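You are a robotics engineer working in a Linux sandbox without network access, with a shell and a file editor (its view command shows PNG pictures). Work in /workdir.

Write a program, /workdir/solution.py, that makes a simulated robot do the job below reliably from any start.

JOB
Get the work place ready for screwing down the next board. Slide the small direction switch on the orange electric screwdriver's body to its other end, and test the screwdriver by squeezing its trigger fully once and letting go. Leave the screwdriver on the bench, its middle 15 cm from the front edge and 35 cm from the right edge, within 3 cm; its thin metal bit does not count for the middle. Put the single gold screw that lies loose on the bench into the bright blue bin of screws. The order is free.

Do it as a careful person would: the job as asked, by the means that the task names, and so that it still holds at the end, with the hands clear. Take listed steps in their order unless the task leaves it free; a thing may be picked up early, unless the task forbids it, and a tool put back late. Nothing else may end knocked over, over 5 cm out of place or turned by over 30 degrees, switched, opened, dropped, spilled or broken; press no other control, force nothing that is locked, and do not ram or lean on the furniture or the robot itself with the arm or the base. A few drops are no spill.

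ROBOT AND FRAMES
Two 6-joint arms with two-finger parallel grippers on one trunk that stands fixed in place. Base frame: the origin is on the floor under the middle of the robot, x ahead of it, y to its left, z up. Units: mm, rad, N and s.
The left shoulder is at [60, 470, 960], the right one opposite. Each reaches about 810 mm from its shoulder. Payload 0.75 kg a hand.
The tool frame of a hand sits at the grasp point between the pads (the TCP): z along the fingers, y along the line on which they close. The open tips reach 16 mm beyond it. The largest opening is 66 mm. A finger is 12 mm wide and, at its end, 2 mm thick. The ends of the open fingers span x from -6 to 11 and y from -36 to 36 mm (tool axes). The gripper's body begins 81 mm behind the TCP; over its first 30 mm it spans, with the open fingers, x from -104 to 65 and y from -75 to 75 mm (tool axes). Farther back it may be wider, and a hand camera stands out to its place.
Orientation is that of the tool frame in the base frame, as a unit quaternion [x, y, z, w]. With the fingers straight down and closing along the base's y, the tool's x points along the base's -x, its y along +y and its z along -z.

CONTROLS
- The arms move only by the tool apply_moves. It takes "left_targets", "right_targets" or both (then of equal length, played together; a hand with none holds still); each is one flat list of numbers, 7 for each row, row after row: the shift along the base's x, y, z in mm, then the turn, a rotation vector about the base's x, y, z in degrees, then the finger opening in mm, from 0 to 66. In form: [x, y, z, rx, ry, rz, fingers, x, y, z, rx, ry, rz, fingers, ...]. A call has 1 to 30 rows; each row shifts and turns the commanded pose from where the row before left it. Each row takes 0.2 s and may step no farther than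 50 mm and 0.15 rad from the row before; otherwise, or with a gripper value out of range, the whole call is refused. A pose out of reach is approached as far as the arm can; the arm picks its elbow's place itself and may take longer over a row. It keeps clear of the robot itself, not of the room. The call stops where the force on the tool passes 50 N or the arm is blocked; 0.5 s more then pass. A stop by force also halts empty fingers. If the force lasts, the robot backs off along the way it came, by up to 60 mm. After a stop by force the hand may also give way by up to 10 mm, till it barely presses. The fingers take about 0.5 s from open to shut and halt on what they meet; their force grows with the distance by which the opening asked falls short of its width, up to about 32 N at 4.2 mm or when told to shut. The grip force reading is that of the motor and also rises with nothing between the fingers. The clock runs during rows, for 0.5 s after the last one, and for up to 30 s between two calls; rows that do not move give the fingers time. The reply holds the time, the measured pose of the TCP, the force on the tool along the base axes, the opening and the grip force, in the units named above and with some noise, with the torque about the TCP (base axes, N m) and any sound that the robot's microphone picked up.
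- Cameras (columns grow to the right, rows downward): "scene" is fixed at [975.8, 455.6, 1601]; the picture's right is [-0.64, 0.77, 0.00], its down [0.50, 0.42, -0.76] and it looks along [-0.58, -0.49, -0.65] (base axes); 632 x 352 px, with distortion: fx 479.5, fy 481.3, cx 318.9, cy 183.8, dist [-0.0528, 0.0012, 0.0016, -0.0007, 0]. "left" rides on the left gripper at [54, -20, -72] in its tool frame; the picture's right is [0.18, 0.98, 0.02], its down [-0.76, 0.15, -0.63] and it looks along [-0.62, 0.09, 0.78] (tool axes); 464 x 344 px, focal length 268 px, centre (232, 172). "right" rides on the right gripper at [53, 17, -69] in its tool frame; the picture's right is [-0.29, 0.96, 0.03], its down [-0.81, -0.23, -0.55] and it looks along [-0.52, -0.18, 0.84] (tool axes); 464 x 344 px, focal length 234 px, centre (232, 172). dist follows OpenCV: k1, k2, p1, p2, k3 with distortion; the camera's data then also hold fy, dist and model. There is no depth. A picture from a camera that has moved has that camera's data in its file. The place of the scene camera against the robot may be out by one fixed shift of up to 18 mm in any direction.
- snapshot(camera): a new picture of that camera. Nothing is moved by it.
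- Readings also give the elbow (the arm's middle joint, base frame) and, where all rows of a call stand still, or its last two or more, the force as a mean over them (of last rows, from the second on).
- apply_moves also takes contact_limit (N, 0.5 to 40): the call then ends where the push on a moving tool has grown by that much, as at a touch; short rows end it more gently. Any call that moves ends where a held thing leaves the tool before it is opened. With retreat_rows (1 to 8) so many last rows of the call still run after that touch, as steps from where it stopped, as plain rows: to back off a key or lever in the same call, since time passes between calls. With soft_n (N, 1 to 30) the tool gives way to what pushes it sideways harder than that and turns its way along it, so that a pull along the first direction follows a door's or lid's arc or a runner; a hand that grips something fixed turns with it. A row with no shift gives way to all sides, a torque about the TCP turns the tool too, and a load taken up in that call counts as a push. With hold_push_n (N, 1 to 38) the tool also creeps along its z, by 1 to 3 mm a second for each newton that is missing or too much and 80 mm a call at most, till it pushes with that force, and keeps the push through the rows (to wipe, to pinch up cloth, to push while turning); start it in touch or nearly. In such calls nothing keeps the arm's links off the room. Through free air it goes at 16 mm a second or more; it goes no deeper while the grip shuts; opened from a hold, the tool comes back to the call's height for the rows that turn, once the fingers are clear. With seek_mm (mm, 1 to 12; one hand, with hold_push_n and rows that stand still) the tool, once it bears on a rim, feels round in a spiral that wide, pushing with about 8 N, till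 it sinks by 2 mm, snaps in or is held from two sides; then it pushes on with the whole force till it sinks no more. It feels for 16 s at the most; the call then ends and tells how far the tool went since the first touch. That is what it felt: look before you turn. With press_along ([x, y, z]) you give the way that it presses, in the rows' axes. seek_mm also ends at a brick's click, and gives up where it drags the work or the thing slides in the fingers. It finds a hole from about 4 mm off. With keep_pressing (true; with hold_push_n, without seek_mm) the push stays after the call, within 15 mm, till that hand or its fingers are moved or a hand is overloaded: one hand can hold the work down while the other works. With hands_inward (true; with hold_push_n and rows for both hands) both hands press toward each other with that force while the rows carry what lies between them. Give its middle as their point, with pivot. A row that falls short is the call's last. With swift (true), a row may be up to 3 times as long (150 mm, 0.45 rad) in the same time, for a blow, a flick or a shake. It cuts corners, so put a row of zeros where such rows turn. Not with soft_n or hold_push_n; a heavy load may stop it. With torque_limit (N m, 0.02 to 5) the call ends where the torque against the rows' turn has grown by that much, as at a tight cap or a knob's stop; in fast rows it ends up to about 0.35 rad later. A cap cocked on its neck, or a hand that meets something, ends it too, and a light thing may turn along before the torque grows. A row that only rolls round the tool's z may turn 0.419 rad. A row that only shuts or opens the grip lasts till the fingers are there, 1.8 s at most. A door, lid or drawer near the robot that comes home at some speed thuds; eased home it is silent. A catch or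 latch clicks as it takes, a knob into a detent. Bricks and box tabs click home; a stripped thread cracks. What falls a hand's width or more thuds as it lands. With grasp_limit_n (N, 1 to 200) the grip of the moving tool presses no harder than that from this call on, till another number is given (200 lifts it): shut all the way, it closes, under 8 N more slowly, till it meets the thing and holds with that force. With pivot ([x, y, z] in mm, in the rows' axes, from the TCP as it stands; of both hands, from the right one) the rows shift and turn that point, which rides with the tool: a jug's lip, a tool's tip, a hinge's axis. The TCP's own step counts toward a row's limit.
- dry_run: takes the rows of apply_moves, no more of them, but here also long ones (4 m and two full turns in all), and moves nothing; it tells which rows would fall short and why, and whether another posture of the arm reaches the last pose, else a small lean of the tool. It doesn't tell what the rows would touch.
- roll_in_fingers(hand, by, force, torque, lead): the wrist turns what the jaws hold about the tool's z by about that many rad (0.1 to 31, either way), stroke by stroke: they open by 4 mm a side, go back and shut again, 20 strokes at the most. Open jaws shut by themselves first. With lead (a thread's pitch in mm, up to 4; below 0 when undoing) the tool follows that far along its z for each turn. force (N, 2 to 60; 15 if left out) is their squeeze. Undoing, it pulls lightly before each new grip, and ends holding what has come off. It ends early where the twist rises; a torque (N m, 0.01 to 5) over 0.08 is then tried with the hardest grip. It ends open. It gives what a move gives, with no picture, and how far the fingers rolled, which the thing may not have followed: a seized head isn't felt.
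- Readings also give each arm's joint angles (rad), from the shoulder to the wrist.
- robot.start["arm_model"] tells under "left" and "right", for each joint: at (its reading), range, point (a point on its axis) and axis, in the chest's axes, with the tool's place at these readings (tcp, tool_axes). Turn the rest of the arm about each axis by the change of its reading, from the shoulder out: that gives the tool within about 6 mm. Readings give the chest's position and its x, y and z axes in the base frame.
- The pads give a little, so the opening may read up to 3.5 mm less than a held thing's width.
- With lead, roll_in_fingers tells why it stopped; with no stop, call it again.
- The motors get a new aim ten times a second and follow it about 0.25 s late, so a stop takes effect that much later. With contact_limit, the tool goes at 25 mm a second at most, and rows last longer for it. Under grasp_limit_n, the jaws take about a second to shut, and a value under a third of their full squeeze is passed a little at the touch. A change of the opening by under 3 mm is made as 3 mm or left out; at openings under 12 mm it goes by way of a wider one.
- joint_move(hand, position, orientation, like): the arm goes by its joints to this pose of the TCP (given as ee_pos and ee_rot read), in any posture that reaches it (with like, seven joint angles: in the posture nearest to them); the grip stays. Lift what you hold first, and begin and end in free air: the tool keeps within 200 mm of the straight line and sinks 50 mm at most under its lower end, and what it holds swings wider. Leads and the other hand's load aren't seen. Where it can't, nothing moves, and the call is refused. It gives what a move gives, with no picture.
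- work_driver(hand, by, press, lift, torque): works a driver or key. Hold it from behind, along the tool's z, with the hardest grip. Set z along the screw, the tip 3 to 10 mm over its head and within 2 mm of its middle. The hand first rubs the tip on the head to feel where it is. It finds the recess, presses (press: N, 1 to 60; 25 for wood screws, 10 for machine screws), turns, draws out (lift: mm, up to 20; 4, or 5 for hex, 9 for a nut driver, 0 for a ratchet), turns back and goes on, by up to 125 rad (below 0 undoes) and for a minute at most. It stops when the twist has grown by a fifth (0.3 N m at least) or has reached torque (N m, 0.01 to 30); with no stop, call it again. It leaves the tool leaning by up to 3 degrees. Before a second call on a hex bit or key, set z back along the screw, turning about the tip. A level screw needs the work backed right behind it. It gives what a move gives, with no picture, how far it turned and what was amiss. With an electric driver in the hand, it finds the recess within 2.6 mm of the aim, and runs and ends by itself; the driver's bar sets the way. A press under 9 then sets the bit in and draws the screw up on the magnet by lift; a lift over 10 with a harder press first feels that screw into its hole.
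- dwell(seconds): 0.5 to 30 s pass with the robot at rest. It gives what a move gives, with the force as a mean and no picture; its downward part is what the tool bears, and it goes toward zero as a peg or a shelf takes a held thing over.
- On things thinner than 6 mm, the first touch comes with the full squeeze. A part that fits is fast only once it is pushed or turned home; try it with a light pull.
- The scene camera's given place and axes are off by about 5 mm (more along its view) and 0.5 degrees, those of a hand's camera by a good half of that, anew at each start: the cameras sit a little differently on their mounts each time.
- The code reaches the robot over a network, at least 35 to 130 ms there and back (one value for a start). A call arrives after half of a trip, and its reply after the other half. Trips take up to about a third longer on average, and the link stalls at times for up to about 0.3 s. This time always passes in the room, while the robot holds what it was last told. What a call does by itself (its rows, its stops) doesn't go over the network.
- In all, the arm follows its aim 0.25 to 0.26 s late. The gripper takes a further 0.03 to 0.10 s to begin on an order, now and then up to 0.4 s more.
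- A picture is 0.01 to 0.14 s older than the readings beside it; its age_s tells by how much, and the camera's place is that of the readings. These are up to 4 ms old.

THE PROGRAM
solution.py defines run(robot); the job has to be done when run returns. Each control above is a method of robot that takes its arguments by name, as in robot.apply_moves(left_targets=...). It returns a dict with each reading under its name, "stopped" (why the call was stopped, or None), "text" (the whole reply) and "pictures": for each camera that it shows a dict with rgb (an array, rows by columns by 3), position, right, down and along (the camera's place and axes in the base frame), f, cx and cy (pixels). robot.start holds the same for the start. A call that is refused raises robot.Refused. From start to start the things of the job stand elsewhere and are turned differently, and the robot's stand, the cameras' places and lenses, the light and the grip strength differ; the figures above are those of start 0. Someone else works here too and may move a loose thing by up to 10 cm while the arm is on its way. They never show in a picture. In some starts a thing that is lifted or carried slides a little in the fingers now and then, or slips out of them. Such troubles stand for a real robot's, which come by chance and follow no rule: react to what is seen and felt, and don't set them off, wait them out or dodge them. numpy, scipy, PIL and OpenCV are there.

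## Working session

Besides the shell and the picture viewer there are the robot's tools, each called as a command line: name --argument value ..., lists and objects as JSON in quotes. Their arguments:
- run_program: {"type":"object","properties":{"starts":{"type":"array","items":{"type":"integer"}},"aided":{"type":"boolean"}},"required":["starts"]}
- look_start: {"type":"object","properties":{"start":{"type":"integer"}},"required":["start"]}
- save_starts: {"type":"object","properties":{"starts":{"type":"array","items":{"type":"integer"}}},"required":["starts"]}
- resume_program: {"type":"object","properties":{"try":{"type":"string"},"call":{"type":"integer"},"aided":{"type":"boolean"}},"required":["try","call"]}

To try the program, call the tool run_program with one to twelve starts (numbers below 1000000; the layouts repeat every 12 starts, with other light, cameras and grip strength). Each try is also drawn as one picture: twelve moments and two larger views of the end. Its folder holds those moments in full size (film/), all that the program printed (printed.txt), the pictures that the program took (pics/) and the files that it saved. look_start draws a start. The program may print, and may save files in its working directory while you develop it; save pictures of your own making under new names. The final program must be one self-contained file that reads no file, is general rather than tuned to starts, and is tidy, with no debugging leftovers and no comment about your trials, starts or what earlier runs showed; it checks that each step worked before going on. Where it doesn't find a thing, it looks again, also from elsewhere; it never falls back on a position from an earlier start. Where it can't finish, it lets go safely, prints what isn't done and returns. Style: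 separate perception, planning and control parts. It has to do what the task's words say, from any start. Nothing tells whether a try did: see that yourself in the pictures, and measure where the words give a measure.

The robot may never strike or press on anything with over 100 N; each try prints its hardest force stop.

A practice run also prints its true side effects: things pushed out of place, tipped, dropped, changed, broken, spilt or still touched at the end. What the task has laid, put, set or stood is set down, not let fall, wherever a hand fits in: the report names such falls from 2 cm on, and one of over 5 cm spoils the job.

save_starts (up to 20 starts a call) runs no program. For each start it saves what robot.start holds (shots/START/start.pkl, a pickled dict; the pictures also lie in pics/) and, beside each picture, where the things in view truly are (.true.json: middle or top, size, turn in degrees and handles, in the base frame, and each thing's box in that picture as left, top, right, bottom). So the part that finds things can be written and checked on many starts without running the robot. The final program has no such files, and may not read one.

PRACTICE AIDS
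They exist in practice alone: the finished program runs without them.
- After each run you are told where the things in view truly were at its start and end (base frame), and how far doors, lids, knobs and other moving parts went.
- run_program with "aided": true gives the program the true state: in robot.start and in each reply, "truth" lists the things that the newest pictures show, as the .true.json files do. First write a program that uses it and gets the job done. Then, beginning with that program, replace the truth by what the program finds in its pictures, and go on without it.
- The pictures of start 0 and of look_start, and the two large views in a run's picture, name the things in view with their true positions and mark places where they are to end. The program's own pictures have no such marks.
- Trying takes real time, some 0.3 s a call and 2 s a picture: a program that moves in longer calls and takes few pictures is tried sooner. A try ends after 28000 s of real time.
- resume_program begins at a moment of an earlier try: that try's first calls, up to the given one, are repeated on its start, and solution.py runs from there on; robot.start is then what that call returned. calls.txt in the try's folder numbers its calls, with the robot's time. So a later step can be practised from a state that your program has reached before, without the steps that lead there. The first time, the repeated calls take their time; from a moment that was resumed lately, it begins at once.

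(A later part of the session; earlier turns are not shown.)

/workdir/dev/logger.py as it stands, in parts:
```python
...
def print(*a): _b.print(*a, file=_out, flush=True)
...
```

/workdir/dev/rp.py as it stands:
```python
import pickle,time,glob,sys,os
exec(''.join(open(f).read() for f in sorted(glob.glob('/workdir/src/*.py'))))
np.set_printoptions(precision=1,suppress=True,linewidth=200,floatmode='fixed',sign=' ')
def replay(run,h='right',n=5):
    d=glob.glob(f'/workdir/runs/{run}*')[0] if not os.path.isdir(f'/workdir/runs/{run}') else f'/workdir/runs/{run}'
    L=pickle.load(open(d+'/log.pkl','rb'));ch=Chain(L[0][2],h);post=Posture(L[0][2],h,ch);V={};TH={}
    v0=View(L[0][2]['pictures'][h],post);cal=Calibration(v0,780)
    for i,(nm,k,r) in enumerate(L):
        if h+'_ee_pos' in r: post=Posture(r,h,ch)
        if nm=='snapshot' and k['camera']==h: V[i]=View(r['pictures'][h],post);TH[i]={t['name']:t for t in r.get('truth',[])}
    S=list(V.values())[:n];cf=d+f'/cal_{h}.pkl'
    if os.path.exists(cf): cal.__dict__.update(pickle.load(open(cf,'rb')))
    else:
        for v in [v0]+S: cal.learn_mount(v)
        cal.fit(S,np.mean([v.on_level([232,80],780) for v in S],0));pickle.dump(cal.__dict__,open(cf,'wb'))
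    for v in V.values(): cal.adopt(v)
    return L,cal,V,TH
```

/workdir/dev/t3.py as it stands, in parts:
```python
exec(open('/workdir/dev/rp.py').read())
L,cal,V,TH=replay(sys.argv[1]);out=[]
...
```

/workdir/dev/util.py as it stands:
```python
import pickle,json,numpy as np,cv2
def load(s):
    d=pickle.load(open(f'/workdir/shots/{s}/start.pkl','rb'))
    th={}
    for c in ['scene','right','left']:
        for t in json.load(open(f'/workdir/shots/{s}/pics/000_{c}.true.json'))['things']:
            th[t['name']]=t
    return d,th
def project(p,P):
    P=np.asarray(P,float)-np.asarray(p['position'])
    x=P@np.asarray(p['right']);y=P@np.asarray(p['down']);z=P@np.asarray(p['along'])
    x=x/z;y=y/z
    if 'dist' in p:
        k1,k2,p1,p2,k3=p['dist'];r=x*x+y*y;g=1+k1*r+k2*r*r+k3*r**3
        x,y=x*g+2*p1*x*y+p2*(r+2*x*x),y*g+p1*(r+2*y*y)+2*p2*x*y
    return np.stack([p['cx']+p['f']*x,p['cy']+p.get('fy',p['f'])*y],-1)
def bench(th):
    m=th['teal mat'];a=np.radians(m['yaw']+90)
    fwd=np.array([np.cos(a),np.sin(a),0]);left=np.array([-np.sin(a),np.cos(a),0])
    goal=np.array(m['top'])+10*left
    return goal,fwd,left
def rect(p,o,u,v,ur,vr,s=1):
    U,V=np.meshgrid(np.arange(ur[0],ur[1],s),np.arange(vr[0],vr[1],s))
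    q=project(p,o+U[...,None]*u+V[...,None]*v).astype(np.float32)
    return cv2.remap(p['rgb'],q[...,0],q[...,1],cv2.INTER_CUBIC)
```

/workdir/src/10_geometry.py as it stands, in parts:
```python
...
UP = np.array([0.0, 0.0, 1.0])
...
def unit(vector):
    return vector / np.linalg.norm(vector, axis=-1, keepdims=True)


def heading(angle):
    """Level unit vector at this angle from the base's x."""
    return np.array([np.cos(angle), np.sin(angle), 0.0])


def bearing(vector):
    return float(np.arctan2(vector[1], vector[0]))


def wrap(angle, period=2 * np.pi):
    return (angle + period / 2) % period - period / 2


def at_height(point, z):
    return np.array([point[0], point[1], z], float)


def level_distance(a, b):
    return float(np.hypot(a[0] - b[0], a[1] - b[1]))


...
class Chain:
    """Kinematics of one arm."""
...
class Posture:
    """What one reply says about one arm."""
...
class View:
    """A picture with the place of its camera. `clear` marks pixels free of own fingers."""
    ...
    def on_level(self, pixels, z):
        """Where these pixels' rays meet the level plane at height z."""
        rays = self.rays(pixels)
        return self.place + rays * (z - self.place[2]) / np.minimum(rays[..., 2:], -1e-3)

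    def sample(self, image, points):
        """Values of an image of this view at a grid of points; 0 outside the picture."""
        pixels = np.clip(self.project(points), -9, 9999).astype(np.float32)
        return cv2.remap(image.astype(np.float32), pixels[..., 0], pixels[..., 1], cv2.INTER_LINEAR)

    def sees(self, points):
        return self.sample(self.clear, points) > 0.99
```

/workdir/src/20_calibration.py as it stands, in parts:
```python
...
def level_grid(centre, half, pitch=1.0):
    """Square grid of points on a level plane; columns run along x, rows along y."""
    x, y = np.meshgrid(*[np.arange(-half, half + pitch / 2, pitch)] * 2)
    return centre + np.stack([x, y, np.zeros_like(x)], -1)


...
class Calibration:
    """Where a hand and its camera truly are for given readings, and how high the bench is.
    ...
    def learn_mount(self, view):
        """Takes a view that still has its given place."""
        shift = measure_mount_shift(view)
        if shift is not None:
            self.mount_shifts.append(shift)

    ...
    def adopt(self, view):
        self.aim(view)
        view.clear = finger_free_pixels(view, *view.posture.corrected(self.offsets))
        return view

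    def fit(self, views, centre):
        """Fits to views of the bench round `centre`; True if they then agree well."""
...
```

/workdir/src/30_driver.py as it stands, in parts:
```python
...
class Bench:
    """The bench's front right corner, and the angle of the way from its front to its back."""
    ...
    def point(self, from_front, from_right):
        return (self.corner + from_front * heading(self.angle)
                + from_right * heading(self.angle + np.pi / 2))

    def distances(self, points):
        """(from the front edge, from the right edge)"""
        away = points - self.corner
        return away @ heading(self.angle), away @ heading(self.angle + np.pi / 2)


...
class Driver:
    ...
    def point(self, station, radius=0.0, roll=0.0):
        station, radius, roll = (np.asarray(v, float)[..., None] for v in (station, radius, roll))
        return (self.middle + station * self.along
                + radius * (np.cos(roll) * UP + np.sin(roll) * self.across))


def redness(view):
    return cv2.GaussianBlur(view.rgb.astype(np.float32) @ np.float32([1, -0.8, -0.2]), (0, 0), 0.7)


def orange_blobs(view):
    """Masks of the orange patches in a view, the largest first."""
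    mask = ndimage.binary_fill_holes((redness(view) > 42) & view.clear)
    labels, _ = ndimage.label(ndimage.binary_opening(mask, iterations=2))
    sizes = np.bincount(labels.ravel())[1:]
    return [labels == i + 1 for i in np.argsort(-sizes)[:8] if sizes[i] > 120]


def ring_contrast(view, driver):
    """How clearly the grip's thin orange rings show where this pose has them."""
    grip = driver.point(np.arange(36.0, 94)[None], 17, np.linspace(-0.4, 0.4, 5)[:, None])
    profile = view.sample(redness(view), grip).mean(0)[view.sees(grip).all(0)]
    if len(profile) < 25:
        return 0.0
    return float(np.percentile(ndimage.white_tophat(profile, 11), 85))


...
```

View /workdir/pics/a.png

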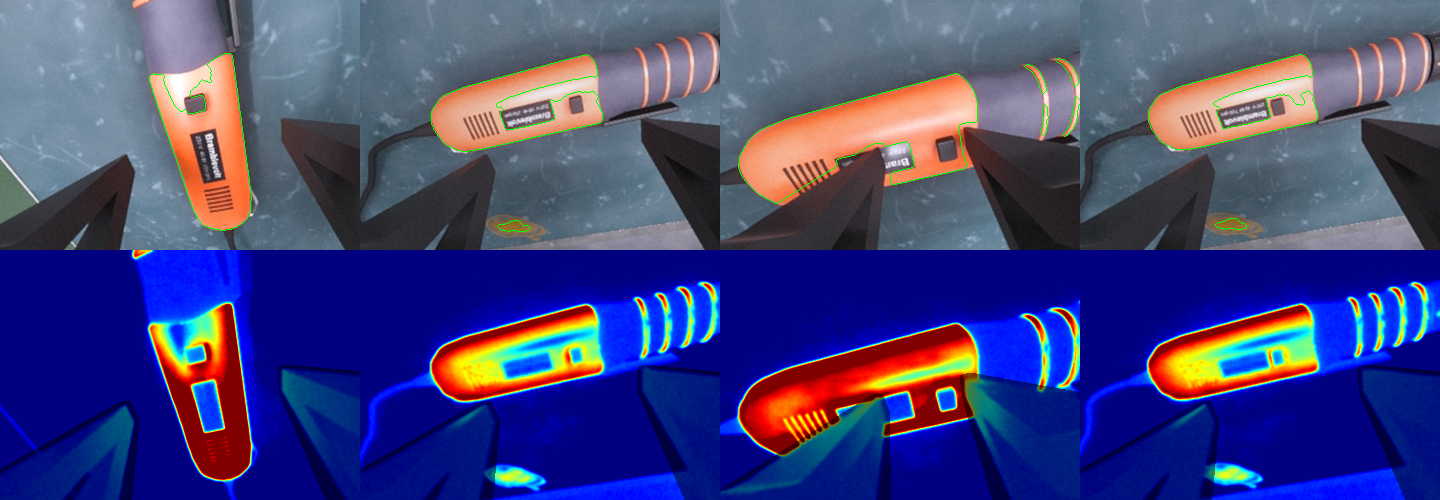

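```bash
cd /workdir; python3 - <<'E'
s=open('src/30_driver.py').read()
a=s.index("def orange_blobs");b=s.index("def ring_contrast")
s=s[:a]+'''def solid_patches(mask):
    """Masks of the sizeable patches in a mask, their holes filled, the largest first."""
    labels, _ = ndimage.label(ndimage.binary_opening(ndimage.binary_fill_holes(mask), iterations=2))
    sizes = np.bincount(labels.ravel())[1:]
    return [labels == i + 1 for i in np.argsort(-sizes)[:12] if sizes[i] > 120]


def orange_blobs(view):
    """The orange patches in a view, with the glare that lies on them."""
    orange = (redness(view) > 42) & view.clear
    glare = (view.rgb[..., 0] > 205) & (redness(view) > -5) & view.clear
    between = cv2.morphologyEx(np.uint8(orange), cv2.MORPH_CLOSE, np.ones((61, 61), np.uint8)) > 0
    return solid_patches(orange | glare & ndimage.binary_dilation(between, iterations=3))


'''+s[b:]
open('src/30_driver.py','w').write(s)
E
cat > src/40_small.py <<'E'
@dataclass
class Bin:
    """An open box that stands on the bench; `angle` is that of its long side."""
    foot: np.ndarray
    angle: float
    scale: float = 1.0

    HEIGHT, RIM, BASE = 46.0, (59.0, 30.0), (52.0, 24.0)

    def corners(self, half_sides, height):
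        signs = np.array([[1, 1], [-1, 1], [-1, -1], [1, -1]])
        sides = np.array([heading(self.angle), heading(self.angle + np.pi / 2)])
        return self.foot + self.scale * ((signs * half_sides) @ sides + height * UP)

    def edge_points(self):
        """Points round its rim and its base."""
        rings = self.corners(self.RIM, self.HEIGHT), self.corners(self.BASE, 2.0)
        return np.concatenate([np.linspace(ring[i - 1], ring[i], 30) for ring in rings for i in range(4)])

    def covers(self, point, margin=0.0):
        away = point - self.foot
        local = np.abs([away @ heading(self.angle), away @ heading(self.angle + np.pi / 2)])
        return bool((local < self.scale * np.array(self.RIM) + margin).all())


def find_bin(view, bench_z):
    """The bright blue bin with gold screws in it, fitted to its outline; None if not seen."""
    red, green, blue = cv2.split(cv2.GaussianBlur(view.rgb.astype(np.float32), (0, 0), 0.7))
    blueness = (blue - 0.6 * red - 0.4 * green) / (blue + 40)
    labels, _ = ndimage.label(ndimage.binary_closing((blueness > 0.27) & view.clear, iterations=2))
    sizes = np.bincount(labels.ravel())[1:]
    free = ndimage.binary_erosion(view.clear, iterations=4)
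    for blob in (labels == i + 1 for i in np.argsort(-sizes)[:4] if sizes[i] > 300):
        hull = cv2.convexHull(np.argwhere(blob)[:, ::-1].astype(np.int32))
        whole = cv2.fillConvexPoly(np.zeros(blob.shape, np.uint8), hull, 1) > 0
        outline = whole & ~ndimage.binary_erosion(whole)
        rim = np.argwhere(outline & free & ndimage.binary_dilation(blob, iterations=2))[:, ::-1]
        gold = (whole & (red + green > 2 * blue + 30)).sum()
        if np.percentile(blueness[blob], 70) > 0.45 and gold > 20 and len(rim) > 0.6 * outline.sum():
            box = fit_bin(view, rim[::3].astype(float), bench_z)
            if box is not None:
                return box
    return None


def fit_bin(view, outline, bench_z):
    def posed(values):
        return Bin(at_height(values, bench_z), values[2] / 50, 1 + values[3] / 50)

    def misses(values):
        box = posed(values)
        corners = np.r_[box.corners(Bin.RIM, Bin.HEIGHT), box.corners(Bin.BASE, 0.0)]
        pixels = view.project(corners)
        hull = pixels[cv2.convexHull(pixels.astype(np.float32), returnPoints=False)[:, 0]]
        normals = unit((np.roll(hull, -1, axis=0) - hull)[:, ::-1] * [1, -1])
        outside = ((outline[:, None] - hull) * normals).sum(2).max(1)
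        return np.r_[outside * mm_per_pixel, values[3]]

    centre = view.on_level(outline.mean(0), bench_z + Bin.HEIGHT / 2)
    mm_per_pixel = np.linalg.norm(centre - view.place) / view.focal[0]
    fits = [least_squares(misses, [centre[0], centre[1], 50 * angle, 0.0], loss="soft_l1", max_nfev=40)
            for angle in np.radians([0, 45, 90, 135])]
    best = min(fits, key=lambda fit: fit.cost)
    good = np.percentile(np.abs(best.fun), 80) < 1.5 + mm_per_pixel and abs(best.x[3]) < 10
    return posed(best.x) if good else None


@dataclass
class Screw:
    centre: np.ndarray
    angle: float
    score: float


def find_screws(view, bench, bench_z):
    """Small, thin, brass-coloured things that lie by themselves on the bench, the best first."""
    pitch = 0.7
    grid = level_grid(view.on_level(view.centre * [1, 0.55], bench_z + 2),
                      min(0.9 * (view.place[2] - bench_z), 280), pitch)
    from_front, from_right = bench.distances(grid)
    valid = view.sees(grid) & (unit(view.place - grid)[..., 2] > 0.6) & (from_front > 6) & (from_right > 6)
    image = view.sample(view.rgb, grid)
    ground = cv2.medianBlur(np.uint8(image), 25).astype(np.float32)
    change = cv2.GaussianBlur(np.log((image + 15) / (ground + 15)), (0, 0), 1.0)
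    brass = (change[..., 0] + change[..., 1]) / 2 - change[..., 2]
    salience = np.maximum(-change[..., 2], 0) + 1.5 * np.maximum(brass, 0)
    clutter = np.abs(change).max(2) > 0.22
    labels, _ = ndimage.label(ndimage.binary_closing((salience > 0.2) & valid, iterations=2))
    found = []
    for label, box in enumerate(ndimage.find_objects(labels), 1):
        near = tuple(slice(max(side.start - 14, 0), side.stop + 14) for side in box)
        blob = labels[near] == label
        if not 15 < blob.sum() * pitch ** 2 < 220:
            continue
        core = blob & (salience[near] > 0.4 * np.percentile(salience[near][blob], 90))
        points = grid[near][core]
        axes = np.linalg.eigh(np.cov(points[:, :2].T, aweights=salience[near][core]))[1]
        local = points[:, :2] @ axes
        width, length = np.ptp(local, axis=0) + pitch
        gap = ndimage.distance_transform_edt(~blob) * pitch
        around = (gap > 3) & (gap < 9) & valid[near]
        alone = valid[near][gap < 2].all() and around.any() and clutter[near][around].mean() < 0.15
        colour = np.percentile(brass[near][core], 80)
        if 10 < length < 28 and width < min(11, 0.7 * length) and alone and colour > 0.07:
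            centre = at_height(axes @ (local.max(0) + local.min(0)) / 2, bench_z)
            likeness = np.exp(-((length - 18) / 7) ** 2)
            found.append(Screw(centre, bearing(axes[:, 1]), likeness * colour * salience[near][core].mean()))
    return sorted(found, key=lambda screw: -screw.score)


E
cat > dev/t4.py <<'E'
exec(open('/workdir/dev/rp.py').read())
sys.path.insert(0,'/workdir/dev')
from util import load
out=[]
for s in range(40):
    d,th=load(s);m=th['teal mat'];a=np.radians(m['yaw']+90);b=Bench(np.array(m['top'])-150*heading(a)-340*heading(a+np.pi/2),a);z=m['top'][2]
    h='left';v=View(d['pictures'][h],Posture(d,h,Chain(d,h)));cal=Calibration(v,z);cal.learn_mount(v);cal.adopt(v)
    sc=b.point(64,711);t=time.time();S=find_screws(v,b,z);t=time.time()-t;o=''
    for w in (View(d['pictures']['scene']),v):
        B=find_bin(w,z);tb=th['bright blue parts bin']
        o+=str(np.r_[(B.foot-tb['centre'])[:2],np.degrees(wrap(B.angle-np.radians(tb['yaw']),np.pi)),B.scale*100].astype(int).tolist()).replace(' ','') if B else ' - '
    print(s,len(cal.mount_shifts),' '.join('%d:%.3f'%(level_distance(x.centre,sc),x.score) for x in S[:3]),o,end=' | ' if s%2==0 else '\n')
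    q=np.round(v.project(S[0].centre if S and level_distance(S[0].centre,sc)<60 else sc)).astype(int)
    im=np.pad(v.rgb,((300,300),(300,300),(0,0)))[q[1]+284:q[1]+316,q[0]+284:q[0]+316]
    out.append(cv2.resize(im,(128,128),interpolation=cv2.INTER_CUBIC) if im.size else np.zeros((128,128,3),np.uint8))
cv2.imwrite('/workdir/pics/a.png',np.vstack([np.hstack(out[i:i+10]) for i in range(0,40,10)])[...,::-1])
E
python3 dev/t4.py
```

```text
0 1 2:0.050 [-1,-3,0,109] -  | 1 1 664:0.029 [-10,-4,0,107] - 
2 1 12:0.059 45:0.021 52:0.019 [-14,-3,0,108] -  | 3 1 18:0.060 34:0.021 124:0.020 [-14,-7,0,106] - 
4 1 110:0.010 [4,-1,0,107] -  | 5 1 20:0.088 69:0.023 75:0.015 [-6,-18,-1,112][21,-21,-1,104]
6 1 8:0.091 232:0.016 [-5,-2,0,106] -  | 7 1 22:0.061 52:0.023 44:0.019 [-25,1,-1,109][-22,7,2,110]
8 1 21:0.066 73:0.019 73:0.011 [-15,12,0,105][-7,-21,-1,104] | 9 1 641:0.007 [6,5,0,109] - 
10 1 7:0.056 236:0.018 218:0.006 [-13,0,2,106] -  | 11 1 14:0.140 114:0.019 [-8,-15,1,108][12,-13,-1,102]
12 0 7:0.037 57:0.019 57:0.017  -  -  | 13 1 665:0.022 679:0.007  -  - 
14 1 12:0.026 52:0.021 55:0.006 [-10,-2,0,106] -  | 15 1 40:0.020 109:0.008 [-6,-17,0,107] - 
16 1 5:0.042 145:0.026 55:0.019 [-5,-5,0,106] -  | 17 1 22:0.046 70:0.018 77:0.017 [-13,-1,0,107] - 
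18 1 7:0.129 173:0.019 184:0.019 [-13,-13,0,107][-1,10,1,104] | 19 0 19:0.067 50:0.025 44:0.019 [-7,-15,0,109] - 
20 1 20:0.084 229:0.018 [0,5,0,104] -  | 21 1 677:0.022 [-16,-16,0,109] - 
22 1 8:0.062 51:0.020 57:0.019 [-6,-6,0,107] -  | 23 1 13:0.024 66:0.021 60:0.019 [-4,-8,0,108] - 
24 1 6:0.067 57:0.022 57:0.012  -  -  | 25 1 667:0.026  -  - 
26 1 9:0.074 48:0.019 55:0.016 [-19,6,0,107] -  | 27 1 18:0.074 34:0.020 39:0.016 [7,9,0,109][7,28,-2,106]
28 1 5:0.131 49:0.017 54:0.011 [-3,-4,0,106] -  | 29 1 22:0.070 215:0.023 68:0.021 [-19,2,-1,108][25,-17,-1,104]
30 1 10:0.087 187:0.023 193:0.020 [-15,-9,0,110][1,15,0,105] | 31 1 197:0.021 44:0.018  - [-30,0,3,111]
32 1 20:0.097 71:0.024 228:0.019 [-18,4,0,105][-2,-15,-1,108] | 33 1 783:0.042 760:0.007  -  - 
34 1 7:0.064 184:0.014 [-8,0,0,108] -  | 35 1 12:0.061 59:0.019 66:0.017 [-6,1,0,106][12,-10,-1,102]
36 1 7:0.054 57:0.024 131:0.018 [-12,0,0,106][-7,-5,1,100] | 37 1 664:0.034  -  - 
38 1 13:0.086 45:0.019 53:0.011 [0,3,0,104] -  | Traceback (most recent call last):
  File "/workdir/dev/t4.py", line 6, in <module>
    d,th=load(s);m=th['teal mat'];a=np.radians(m['yaw']+90);b=Bench(np.array(m['top'])-150*heading(a)-340*heading(a+np.pi/2),a);z=m['top'][2]
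                   ~~^^^^^^^^^^^^
KeyError: 'teal mat'
```

View /workdir/pics/a.png

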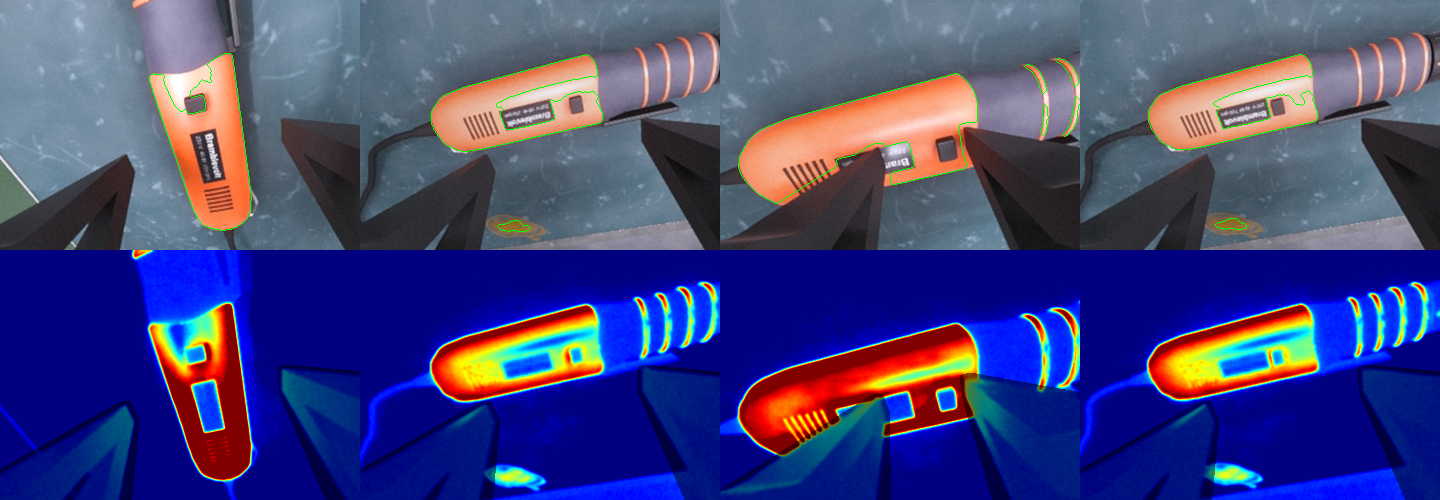

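```bash
cd /workdir && ls && ls src dev && cat build.sh && cat src/10_geometry.py src/20_calibration.py
```

```text
__pycache__
build.sh
dev
pics
runs
shots
solution.py
src
start0
tab.py
dev:
ba0.py
ba1.py
ba2.py
ba_004_start0_left.pkl
ba_004_start0_right.pkl
ba_004_start2_left.pkl
ba_004_start2_right.pkl
ba_004_start7_left.pkl
ba_004_start7_right.pkl
exp1.py
fing.py
fit_004_start0_left.pkl
fit_004_start0_right.pkl
fit_004_start2_left.pkl
fit_004_start2_right.pkl
fit_004_start7_left.pkl
fit_004_start7_right.pkl
fr.py
logger.py
o.sh
rp.py
shape.py
show.py
t1.py
t2.py
t3.py
t4.py
util.py

src:
10_geometry.py
20_calibration.py
30_driver.py
40_small.py
50_planning.py
60_control.py
#!/bin/bash
# usage: build.sh [extra files...]   (dev build when extras are given)
cd /workdir; cat src/*.py "$@" > solution.py; python3 -m py_compile solution.py
"""Gets the work place ready: loose screw into the blue bin; screwdriver switched over,
tested and laid at its place.

Parts: geometry, perception, planning, control, and the job that ties them together.
Units are mm, rad and N in the base frame. A hand's "tip" is the point midway between the
ends of its fingers.
"""
from dataclasses import dataclass, replace
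from itertools import combinations, product

import cv2
import numpy as np
from scipy import ndimage
from scipy.optimize import least_squares
from scipy.spatial.transform import Rotation

FROM_FRONT, FROM_RIGHT = 150.0, 350.0   # where the screwdriver's middle is to end

UP = np.array([0.0, 0.0, 1.0])
FINGERS_DOWN = np.diag([-1.0, 1.0, -1.0])
TIP = np.array([3.3, 0.0, 16.0])        # in the tool frame
WIDE_OPEN = 66.0


class StepFailed(Exception):
    """A step of the job could not be finished; the message says why."""


# ======================================================================== geometry

def turn(vector):
    """Rotation matrix of a rotation vector."""
    return cv2.Rodrigues(np.asarray(vector, float))[0]


def turn_vector(matrix):
    return Rotation.from_matrix(matrix).as_rotvec()


def unit(vector):
    return vector / np.linalg.norm(vector, axis=-1, keepdims=True)


def heading(angle):
    """Level unit vector at this angle from the base's x."""
    return np.array([np.cos(angle), np.sin(angle), 0.0])


def bearing(vector):
    return float(np.arctan2(vector[1], vector[0]))


def wrap(angle, period=2 * np.pi):
    return (angle + period / 2) % period - period / 2


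def at_height(point, z):
    return np.array([point[0], point[1], z], float)


def level_distance(a, b):
    return float(np.hypot(a[0] - b[0], a[1] - b[1]))


def finger_section(rise):
    """A finger's extent this far above its end: (least x, most x, thickness), tool axes."""
    return -1.5 - 0.36 * rise, 8.1 + 0.2 * rise, 2.5 + 0.45 * rise


class Chain:
    """Kinematics of one arm."""

    def __init__(self, start, side):
        model = start["arm_model"][side]
        chest, axes = np.array(start["chest position"]), np.array(start["chest axes"])
        self.moving = [i for i, (low, high) in enumerate(model["range"]) if high > low]
        self.rest = np.array(model["at"])[self.moving]
        self.axes = unit(np.array(model["axis"])[self.moving] @ axes)
        self.points = np.array(model["point"])[self.moving] @ axes + chest
        self.tcp = np.array(model["tcp"]) @ axes + chest
        self.tool = Rotation.from_matrix((np.array(model["tool_axes"]) @ axes).T).as_matrix()
        self.shoulder, elbow, wrist = self.points[[1, 2, 4]]
        self.span = np.linalg.norm(elbow - self.shoulder) + np.linalg.norm(wrist - elbow)
        self.hand_length = np.linalg.norm(self.tcp - wrist) + TIP[2]

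    def forward(self, angles):
        """(TCP, tool axes, joint axes, joint points) at these joint angles."""
        rot, shift, axes, points = np.eye(3), np.zeros(3), [], []
        for axis, point, change in zip(self.axes, self.points, angles - self.rest):
            axes.append(rot @ axis)
            points.append(rot @ point + shift)
            joint = turn(axes[-1] * change)
            rot, shift = joint @ rot, joint @ (shift - points[-1]) + points[-1]
        return rot @ self.tcp + shift, rot @ self.tool, np.array(axes), np.array(points)

    def inverse(self, tcp, tool, angles):
        """Joint angles near the given ones that give this tool pose."""
        for _ in range(60):
            here, rot, axes, points = self.forward(angles)
            miss = np.r_[(tcp - here) / 300, turn_vector(tool @ rot.T)]
            if np.abs(miss).max() < 1e-5:
                break
            slope = np.r_[np.cross(axes, here - points).T / 300, axes.T]
            step = np.linalg.solve(slope.T @ slope + 1e-4 * np.eye(6), slope.T @ miss)
            angles = angles + step / max(1.0, np.abs(step).max() / 0.25)
        return angles


class Posture:
    """What one reply says about one arm."""

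    def __init__(self, reply, side, chain):
        self.tcp = np.array(reply[side + "_ee_pos"], float)
        self.tool = Rotation.from_quat(reply[side + "_ee_rot"]).as_matrix()
        self.angles = np.array(reply[side + "_joint angles"])[chain.moving]
        self.axes, self.points = chain.forward(self.angles)[2:]
        self.opening = float(reply[side + "_opening"])
        self.force = np.array(reply.get(side + "_mean force", reply[side + "_force"]), float)

    def corrected(self, offsets):
        """(TCP, tool axes) when the joints truly stand these angles from their readings."""
        tcp, tool = self.tcp, self.tool
        for axis, point, offset in zip(self.axes[::-1], self.points[::-1], offsets[::-1]):
            joint = turn(axis * offset)
            tcp, tool = joint @ (tcp - point) + point, joint @ tool
        return tcp, tool


class View:
    """A picture with the place of its camera. `clear` marks pixels free of own fingers."""

    def __init__(self, picture, posture=None):
        self.rgb = np.ascontiguousarray(picture["rgb"], np.uint8)
        self.focal = np.array([picture["f"], picture.get("fy", picture["f"])], float)
        self.centre = np.array([picture["cx"], picture["cy"]], float) - 0.5
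        self.barrel = float(picture["dist"][0]) if "dist" in picture else 0.0
        self.place = np.array(picture["position"], float)
        self.axes = Rotation.from_matrix(
            np.column_stack([picture[name] for name in ("right", "down", "along")])).as_matrix()
        self.posture = posture
        self.clear = np.ones(self.rgb.shape[:2], bool)

    def project(self, points):
        local = (points - self.place) @ self.axes
        flat = local[..., :2] / np.maximum(local[..., 2:], 1.0)
        if self.barrel:
            flat = flat * (1 + self.barrel * np.minimum((flat ** 2).sum(-1, keepdims=True), 2.0))
        return flat * self.focal + self.centre

    def rays(self, pixels):
        flat = (np.asarray(pixels, float) - self.centre) / self.focal
        flat = flat / (1 + self.barrel * (flat ** 2).sum(-1, keepdims=True))
        return unit(flat @ self.axes[:, :2].T + self.axes[:, 2])

    def on_level(self, pixels, z):
        """Where these pixels' rays meet the level plane at height z."""
        rays = self.rays(pixels)
        return self.place + rays * (z - self.place[2]) / np.minimum(rays[..., 2:], -1e-3)

    def sample(self, image, points):
        """Values of an image of this view at a grid of points; 0 outside the picture."""
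        pixels = np.clip(self.project(points), -9, 9999).astype(np.float32)
        return cv2.remap(image.astype(np.float32), pixels[..., 0], pixels[..., 1], cv2.INTER_LINEAR)

    def sees(self, points):
        return self.sample(self.clear, points) > 0.99


# ======================================================================== perception

def finger_outline(opening):
    """The three edges that outline each finger's end, as point pairs in the tool frame."""
    (far, near, thick), (far_up, near_up, thick_up) = finger_section(0), finger_section(20)
    y, z = opening / 2, TIP[2]
    edges = np.array([[[near, y + thick, z], [near_up, y + thick_up, z - 20]],
                      [[far, y, z], [near, y, z]],
                      [[far_up, y + 2, z - 20], [far, y, z]]])
    return np.concatenate([edges, edges[:, ::-1] * [1, -1, 1]])


def measure_mount_shift(view):
    """How far a hand camera sits from its given place (tool axes), judged by where it sees
    the finger ends. None if they do not stand out from what is behind them."""
    posture = view.posture
    outline = finger_outline(posture.opening)
    light = cv2.GaussianBlur(np.minimum(view.rgb.max(2), 130).astype(np.float32), (0, 0), 0.8)

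    def stations(shift):
        ends = view.project((outline - shift) @ posture.tool.T + posture.tcp)
        run = ends[:, 1:] - ends[:, :1]
        points = ends[:, :1] + np.linspace(0.15, 0.85, 10)[:, None] * run
        return points.reshape(-1, 2), np.repeat(unit(run[:, 0, ::-1] * [1, -1]), 10, axis=0)

    def contrast(points, outward):
        outside, inside = (ndimage.map_coordinates(light, [p[..., 1], p[..., 0]], order=1)
                           for p in (points + outward, points - outward))
        return outside - inside

    def fit_of(shift):
        points, normals = stations(shift)
        return np.minimum(contrast(points, 2.5 * normals), 40).mean()

    to_tool = posture.tool.T @ view.axes
    trials = product(np.arange(-7, 7.1, 1.0), np.arange(-7, 7.1, 1.0), np.arange(-9, 9.1, 3.0))
    shift = max((to_tool @ trial for trial in trials), key=fit_of)
    for width in (5, 3):
        points, normals = stations(shift)
        probes = points + np.arange(-width, width + 0.1, 0.25)[:, None, None] * normals
        strength = contrast(probes, normals)
        edge, sharp = probes[strength.argmax(0), np.arange(len(points))], strength.max(0) > 8

        def misses(trial):
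            return ((edge - stations(trial)[0]) * normals).sum(1)[sharp]

        shift = least_squares(lambda s: np.r_[misses(s) / 0.5, s / 6], shift, loss="soft_l1").x
    return shift if (np.abs(misses(shift)) < 1).sum() > 0.8 * len(points) else None


def finger_free_pixels(view, tcp, tool):
    covered = np.zeros(view.rgb.shape[:2], np.uint8)
    for sign in (-1, 1):
        corners = []
        for rise in (0, 80):
            far, near, thick = finger_section(rise)
            corners += [[x, sign * (view.posture.opening / 2 + y), TIP[2] - rise]
                        for x in (far, near) for y in (0, thick)]
        pixels = view.project(np.array(corners) @ tool.T + tcp)
        cv2.fillConvexPoly(covered, cv2.convexHull(np.round(pixels).astype(np.int32)), 1)
    return cv2.dilate(covered, np.ones((7, 7), np.uint8)) == 0


def level_grid(centre, half, pitch=1.0):
    """Square grid of points on a level plane; columns run along x, rows along y."""
    x, y = np.meshgrid(*[np.arange(-half, half + pitch / 2, pitch)] * 2)
    return centre + np.stack([x, y, np.zeros_like(x)], -1)


def bench_texture(view, grid):
    """The bench top's fine pattern on a grid, and where the view shows it well."""
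    hsv = cv2.cvtColor(cv2.GaussianBlur(view.rgb, (0, 0), 1.2), cv2.COLOR_RGB2HSV)
    things = ndimage.binary_dilation((hsv[..., 2] < 45) | (hsv[..., 1] > 150), iterations=4)
    usable = view.sample(view.clear & ~things, grid) > 0.99
    usable &= unit(view.place - grid)[..., 2] > 0.55
    shade = view.sample(np.log(view.rgb.mean(2) + 10), grid)
    weight = cv2.GaussianBlur(usable.astype(np.float32), (0, 0), 5) + 1e-4
    ground = cv2.GaussianBlur(shade * usable, (0, 0), 5) / weight
    return cv2.GaussianBlur((shade - ground) * usable, (0, 0), 1.2), usable


def match_textures(first, second, search, half=13):
    """Grid cells (column, row) in each of two textures that show the same spots."""
    both = ndimage.minimum_filter(first[1] & second[1], 2 * half + 1)
    reach, found = half + search, []
    for row, column in product(range(reach, len(both) - reach, 20), repeat=2):
        if not both[row, column]:
            continue
        patch = first[0][row - half:row + half + 1, column - half:column + half + 1]
        area = second[0][row - reach:row + reach + 1, column - reach:column + reach + 1]
        score = cv2.matchTemplate(area, patch, cv2.TM_CCOEFF_NORMED)
        _, best, _, (i, j) = cv2.minMaxLoc(score)
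        if best < 0.6 or min(i, j) == 0 or max(i, j) == 2 * search:
            continue
        before, after = score[[j, j - 1], [i - 1, i]], score[[j, j + 1], [i + 1, i]]
        shift = np.array([i, j]) - search + (after - before) / (4 * best - 2 * (after + before) + 1e-6)
        score[max(j - 3, 0):j + 4, max(i - 3, 0):i + 4] = 0
        if score.max() < best - 0.12:
            found.append(np.r_[column, row, shift + [column, row]])
    if len(found) < 6:
        return None
    here, there = np.array(found)[:, :2].copy(), np.array(found)[:, 2:].copy()
    agree = cv2.estimateAffine2D(here, there, ransacReprojThreshold=1 + search / 15)[1][:, 0] > 0
    return (here[agree], there[agree]) if agree.sum() >= 6 else None


class Calibration:
    """Where a hand and its camera truly are for given readings, and how high the bench is.

    The finger ends in the pictures fix the camera on the hand. The bench top's pattern, seen
    from several postures, fixes the joints' offsets, the camera's twist and the bench's height.
    """

    # Expected size of: six joint offsets, camera twist, what is left of the camera's shift.
    SPREAD = np.r_[np.radians([0.1, 0.3, 0.3, 3, 3, 3, 0.3, 0.3, 0.3]), 0.3, 0.3, 0.4]

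    def __init__(self, view, bench_guess):
        posture = view.posture
        self.mount_place = (view.place - posture.tcp) @ posture.tool
        self.mount_axes = posture.tool.T @ view.axes
        self.mount_shifts = []
        self.errors = np.zeros(len(self.SPREAD))
        self.bench_z = bench_guess

    @property
    def offsets(self):
        return self.errors[:6]

    def learn_mount(self, view):
        """Takes a view that still has its given place."""
        shift = measure_mount_shift(view)
        if shift is not None:
            self.mount_shifts.append(shift)

    def aim(self, view):
        """Gives the view its true place and axes."""
        tcp, tool = view.posture.corrected(self.offsets)
        twist = turn(self.errors[6:9])
        shift = np.median(self.mount_shifts, axis=0) if self.mount_shifts else 0.0
        mount = twist @ (self.mount_place + shift + self.errors[9:] - TIP) + TIP
        view.place, view.axes = tcp + tool @ mount, tool @ twist @ self.mount_axes

    def adopt(self, view):
        self.aim(view)
        view.clear = finger_free_pixels(view, *view.posture.corrected(self.offsets))
        return view

    def fit(self, views, centre):
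        """Fits to views of the bench round `centre`; True if they then agree well."""
        for search in (36, 10, 4):
            pairs = self._pairs([self.adopt(view) for view in views], centre, search)
            if len(pairs) < 3:
                return False
            slack = 0.1 * search

            def cost(values):
                miss = self._misses(values, views, pairs)
                size = np.linalg.norm(miss, axis=1, keepdims=True) + 1e-9
                tamed = miss / size * np.sqrt(np.log1p((size / slack) ** 2))
                return np.r_[tamed.ravel(), values[:-1] / self.SPREAD]

            best = least_squares(cost, np.r_[self.errors, self.bench_z],
                                 x_scale=np.r_[self.SPREAD, 10], max_nfev=25).x
            miss = np.linalg.norm(self._misses(best, views, pairs), axis=1)
        return bool(self.mount_shifts) and (miss < 0.7).sum() > max(120, 0.6 * len(miss))

    def _pairs(self, views, centre, search):
        grid = level_grid(at_height(centre, self.bench_z), 340)
        textures = [bench_texture(view, grid) for view in views]
        pairs = []
        for i, j in combinations(range(len(views)), 2):
            cells = match_textures(textures[i], textures[j], search)
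            if cells is not None:
                here, there = (grid[0, 0] + np.c_[c, np.zeros(len(c))] for c in cells)
                pairs.append((views[i], views[i].project(here), views[j], views[j].project(there)))
        return pairs

    def _misses(self, values, views, pairs):
        self.errors, self.bench_z = values[:-1].copy(), float(values[-1])
        for view in views:
            self.aim(view)
        return np.concatenate([second.project(first.on_level(here, self.bench_z)) - there
                               for first, here, second, there in pairs])
```

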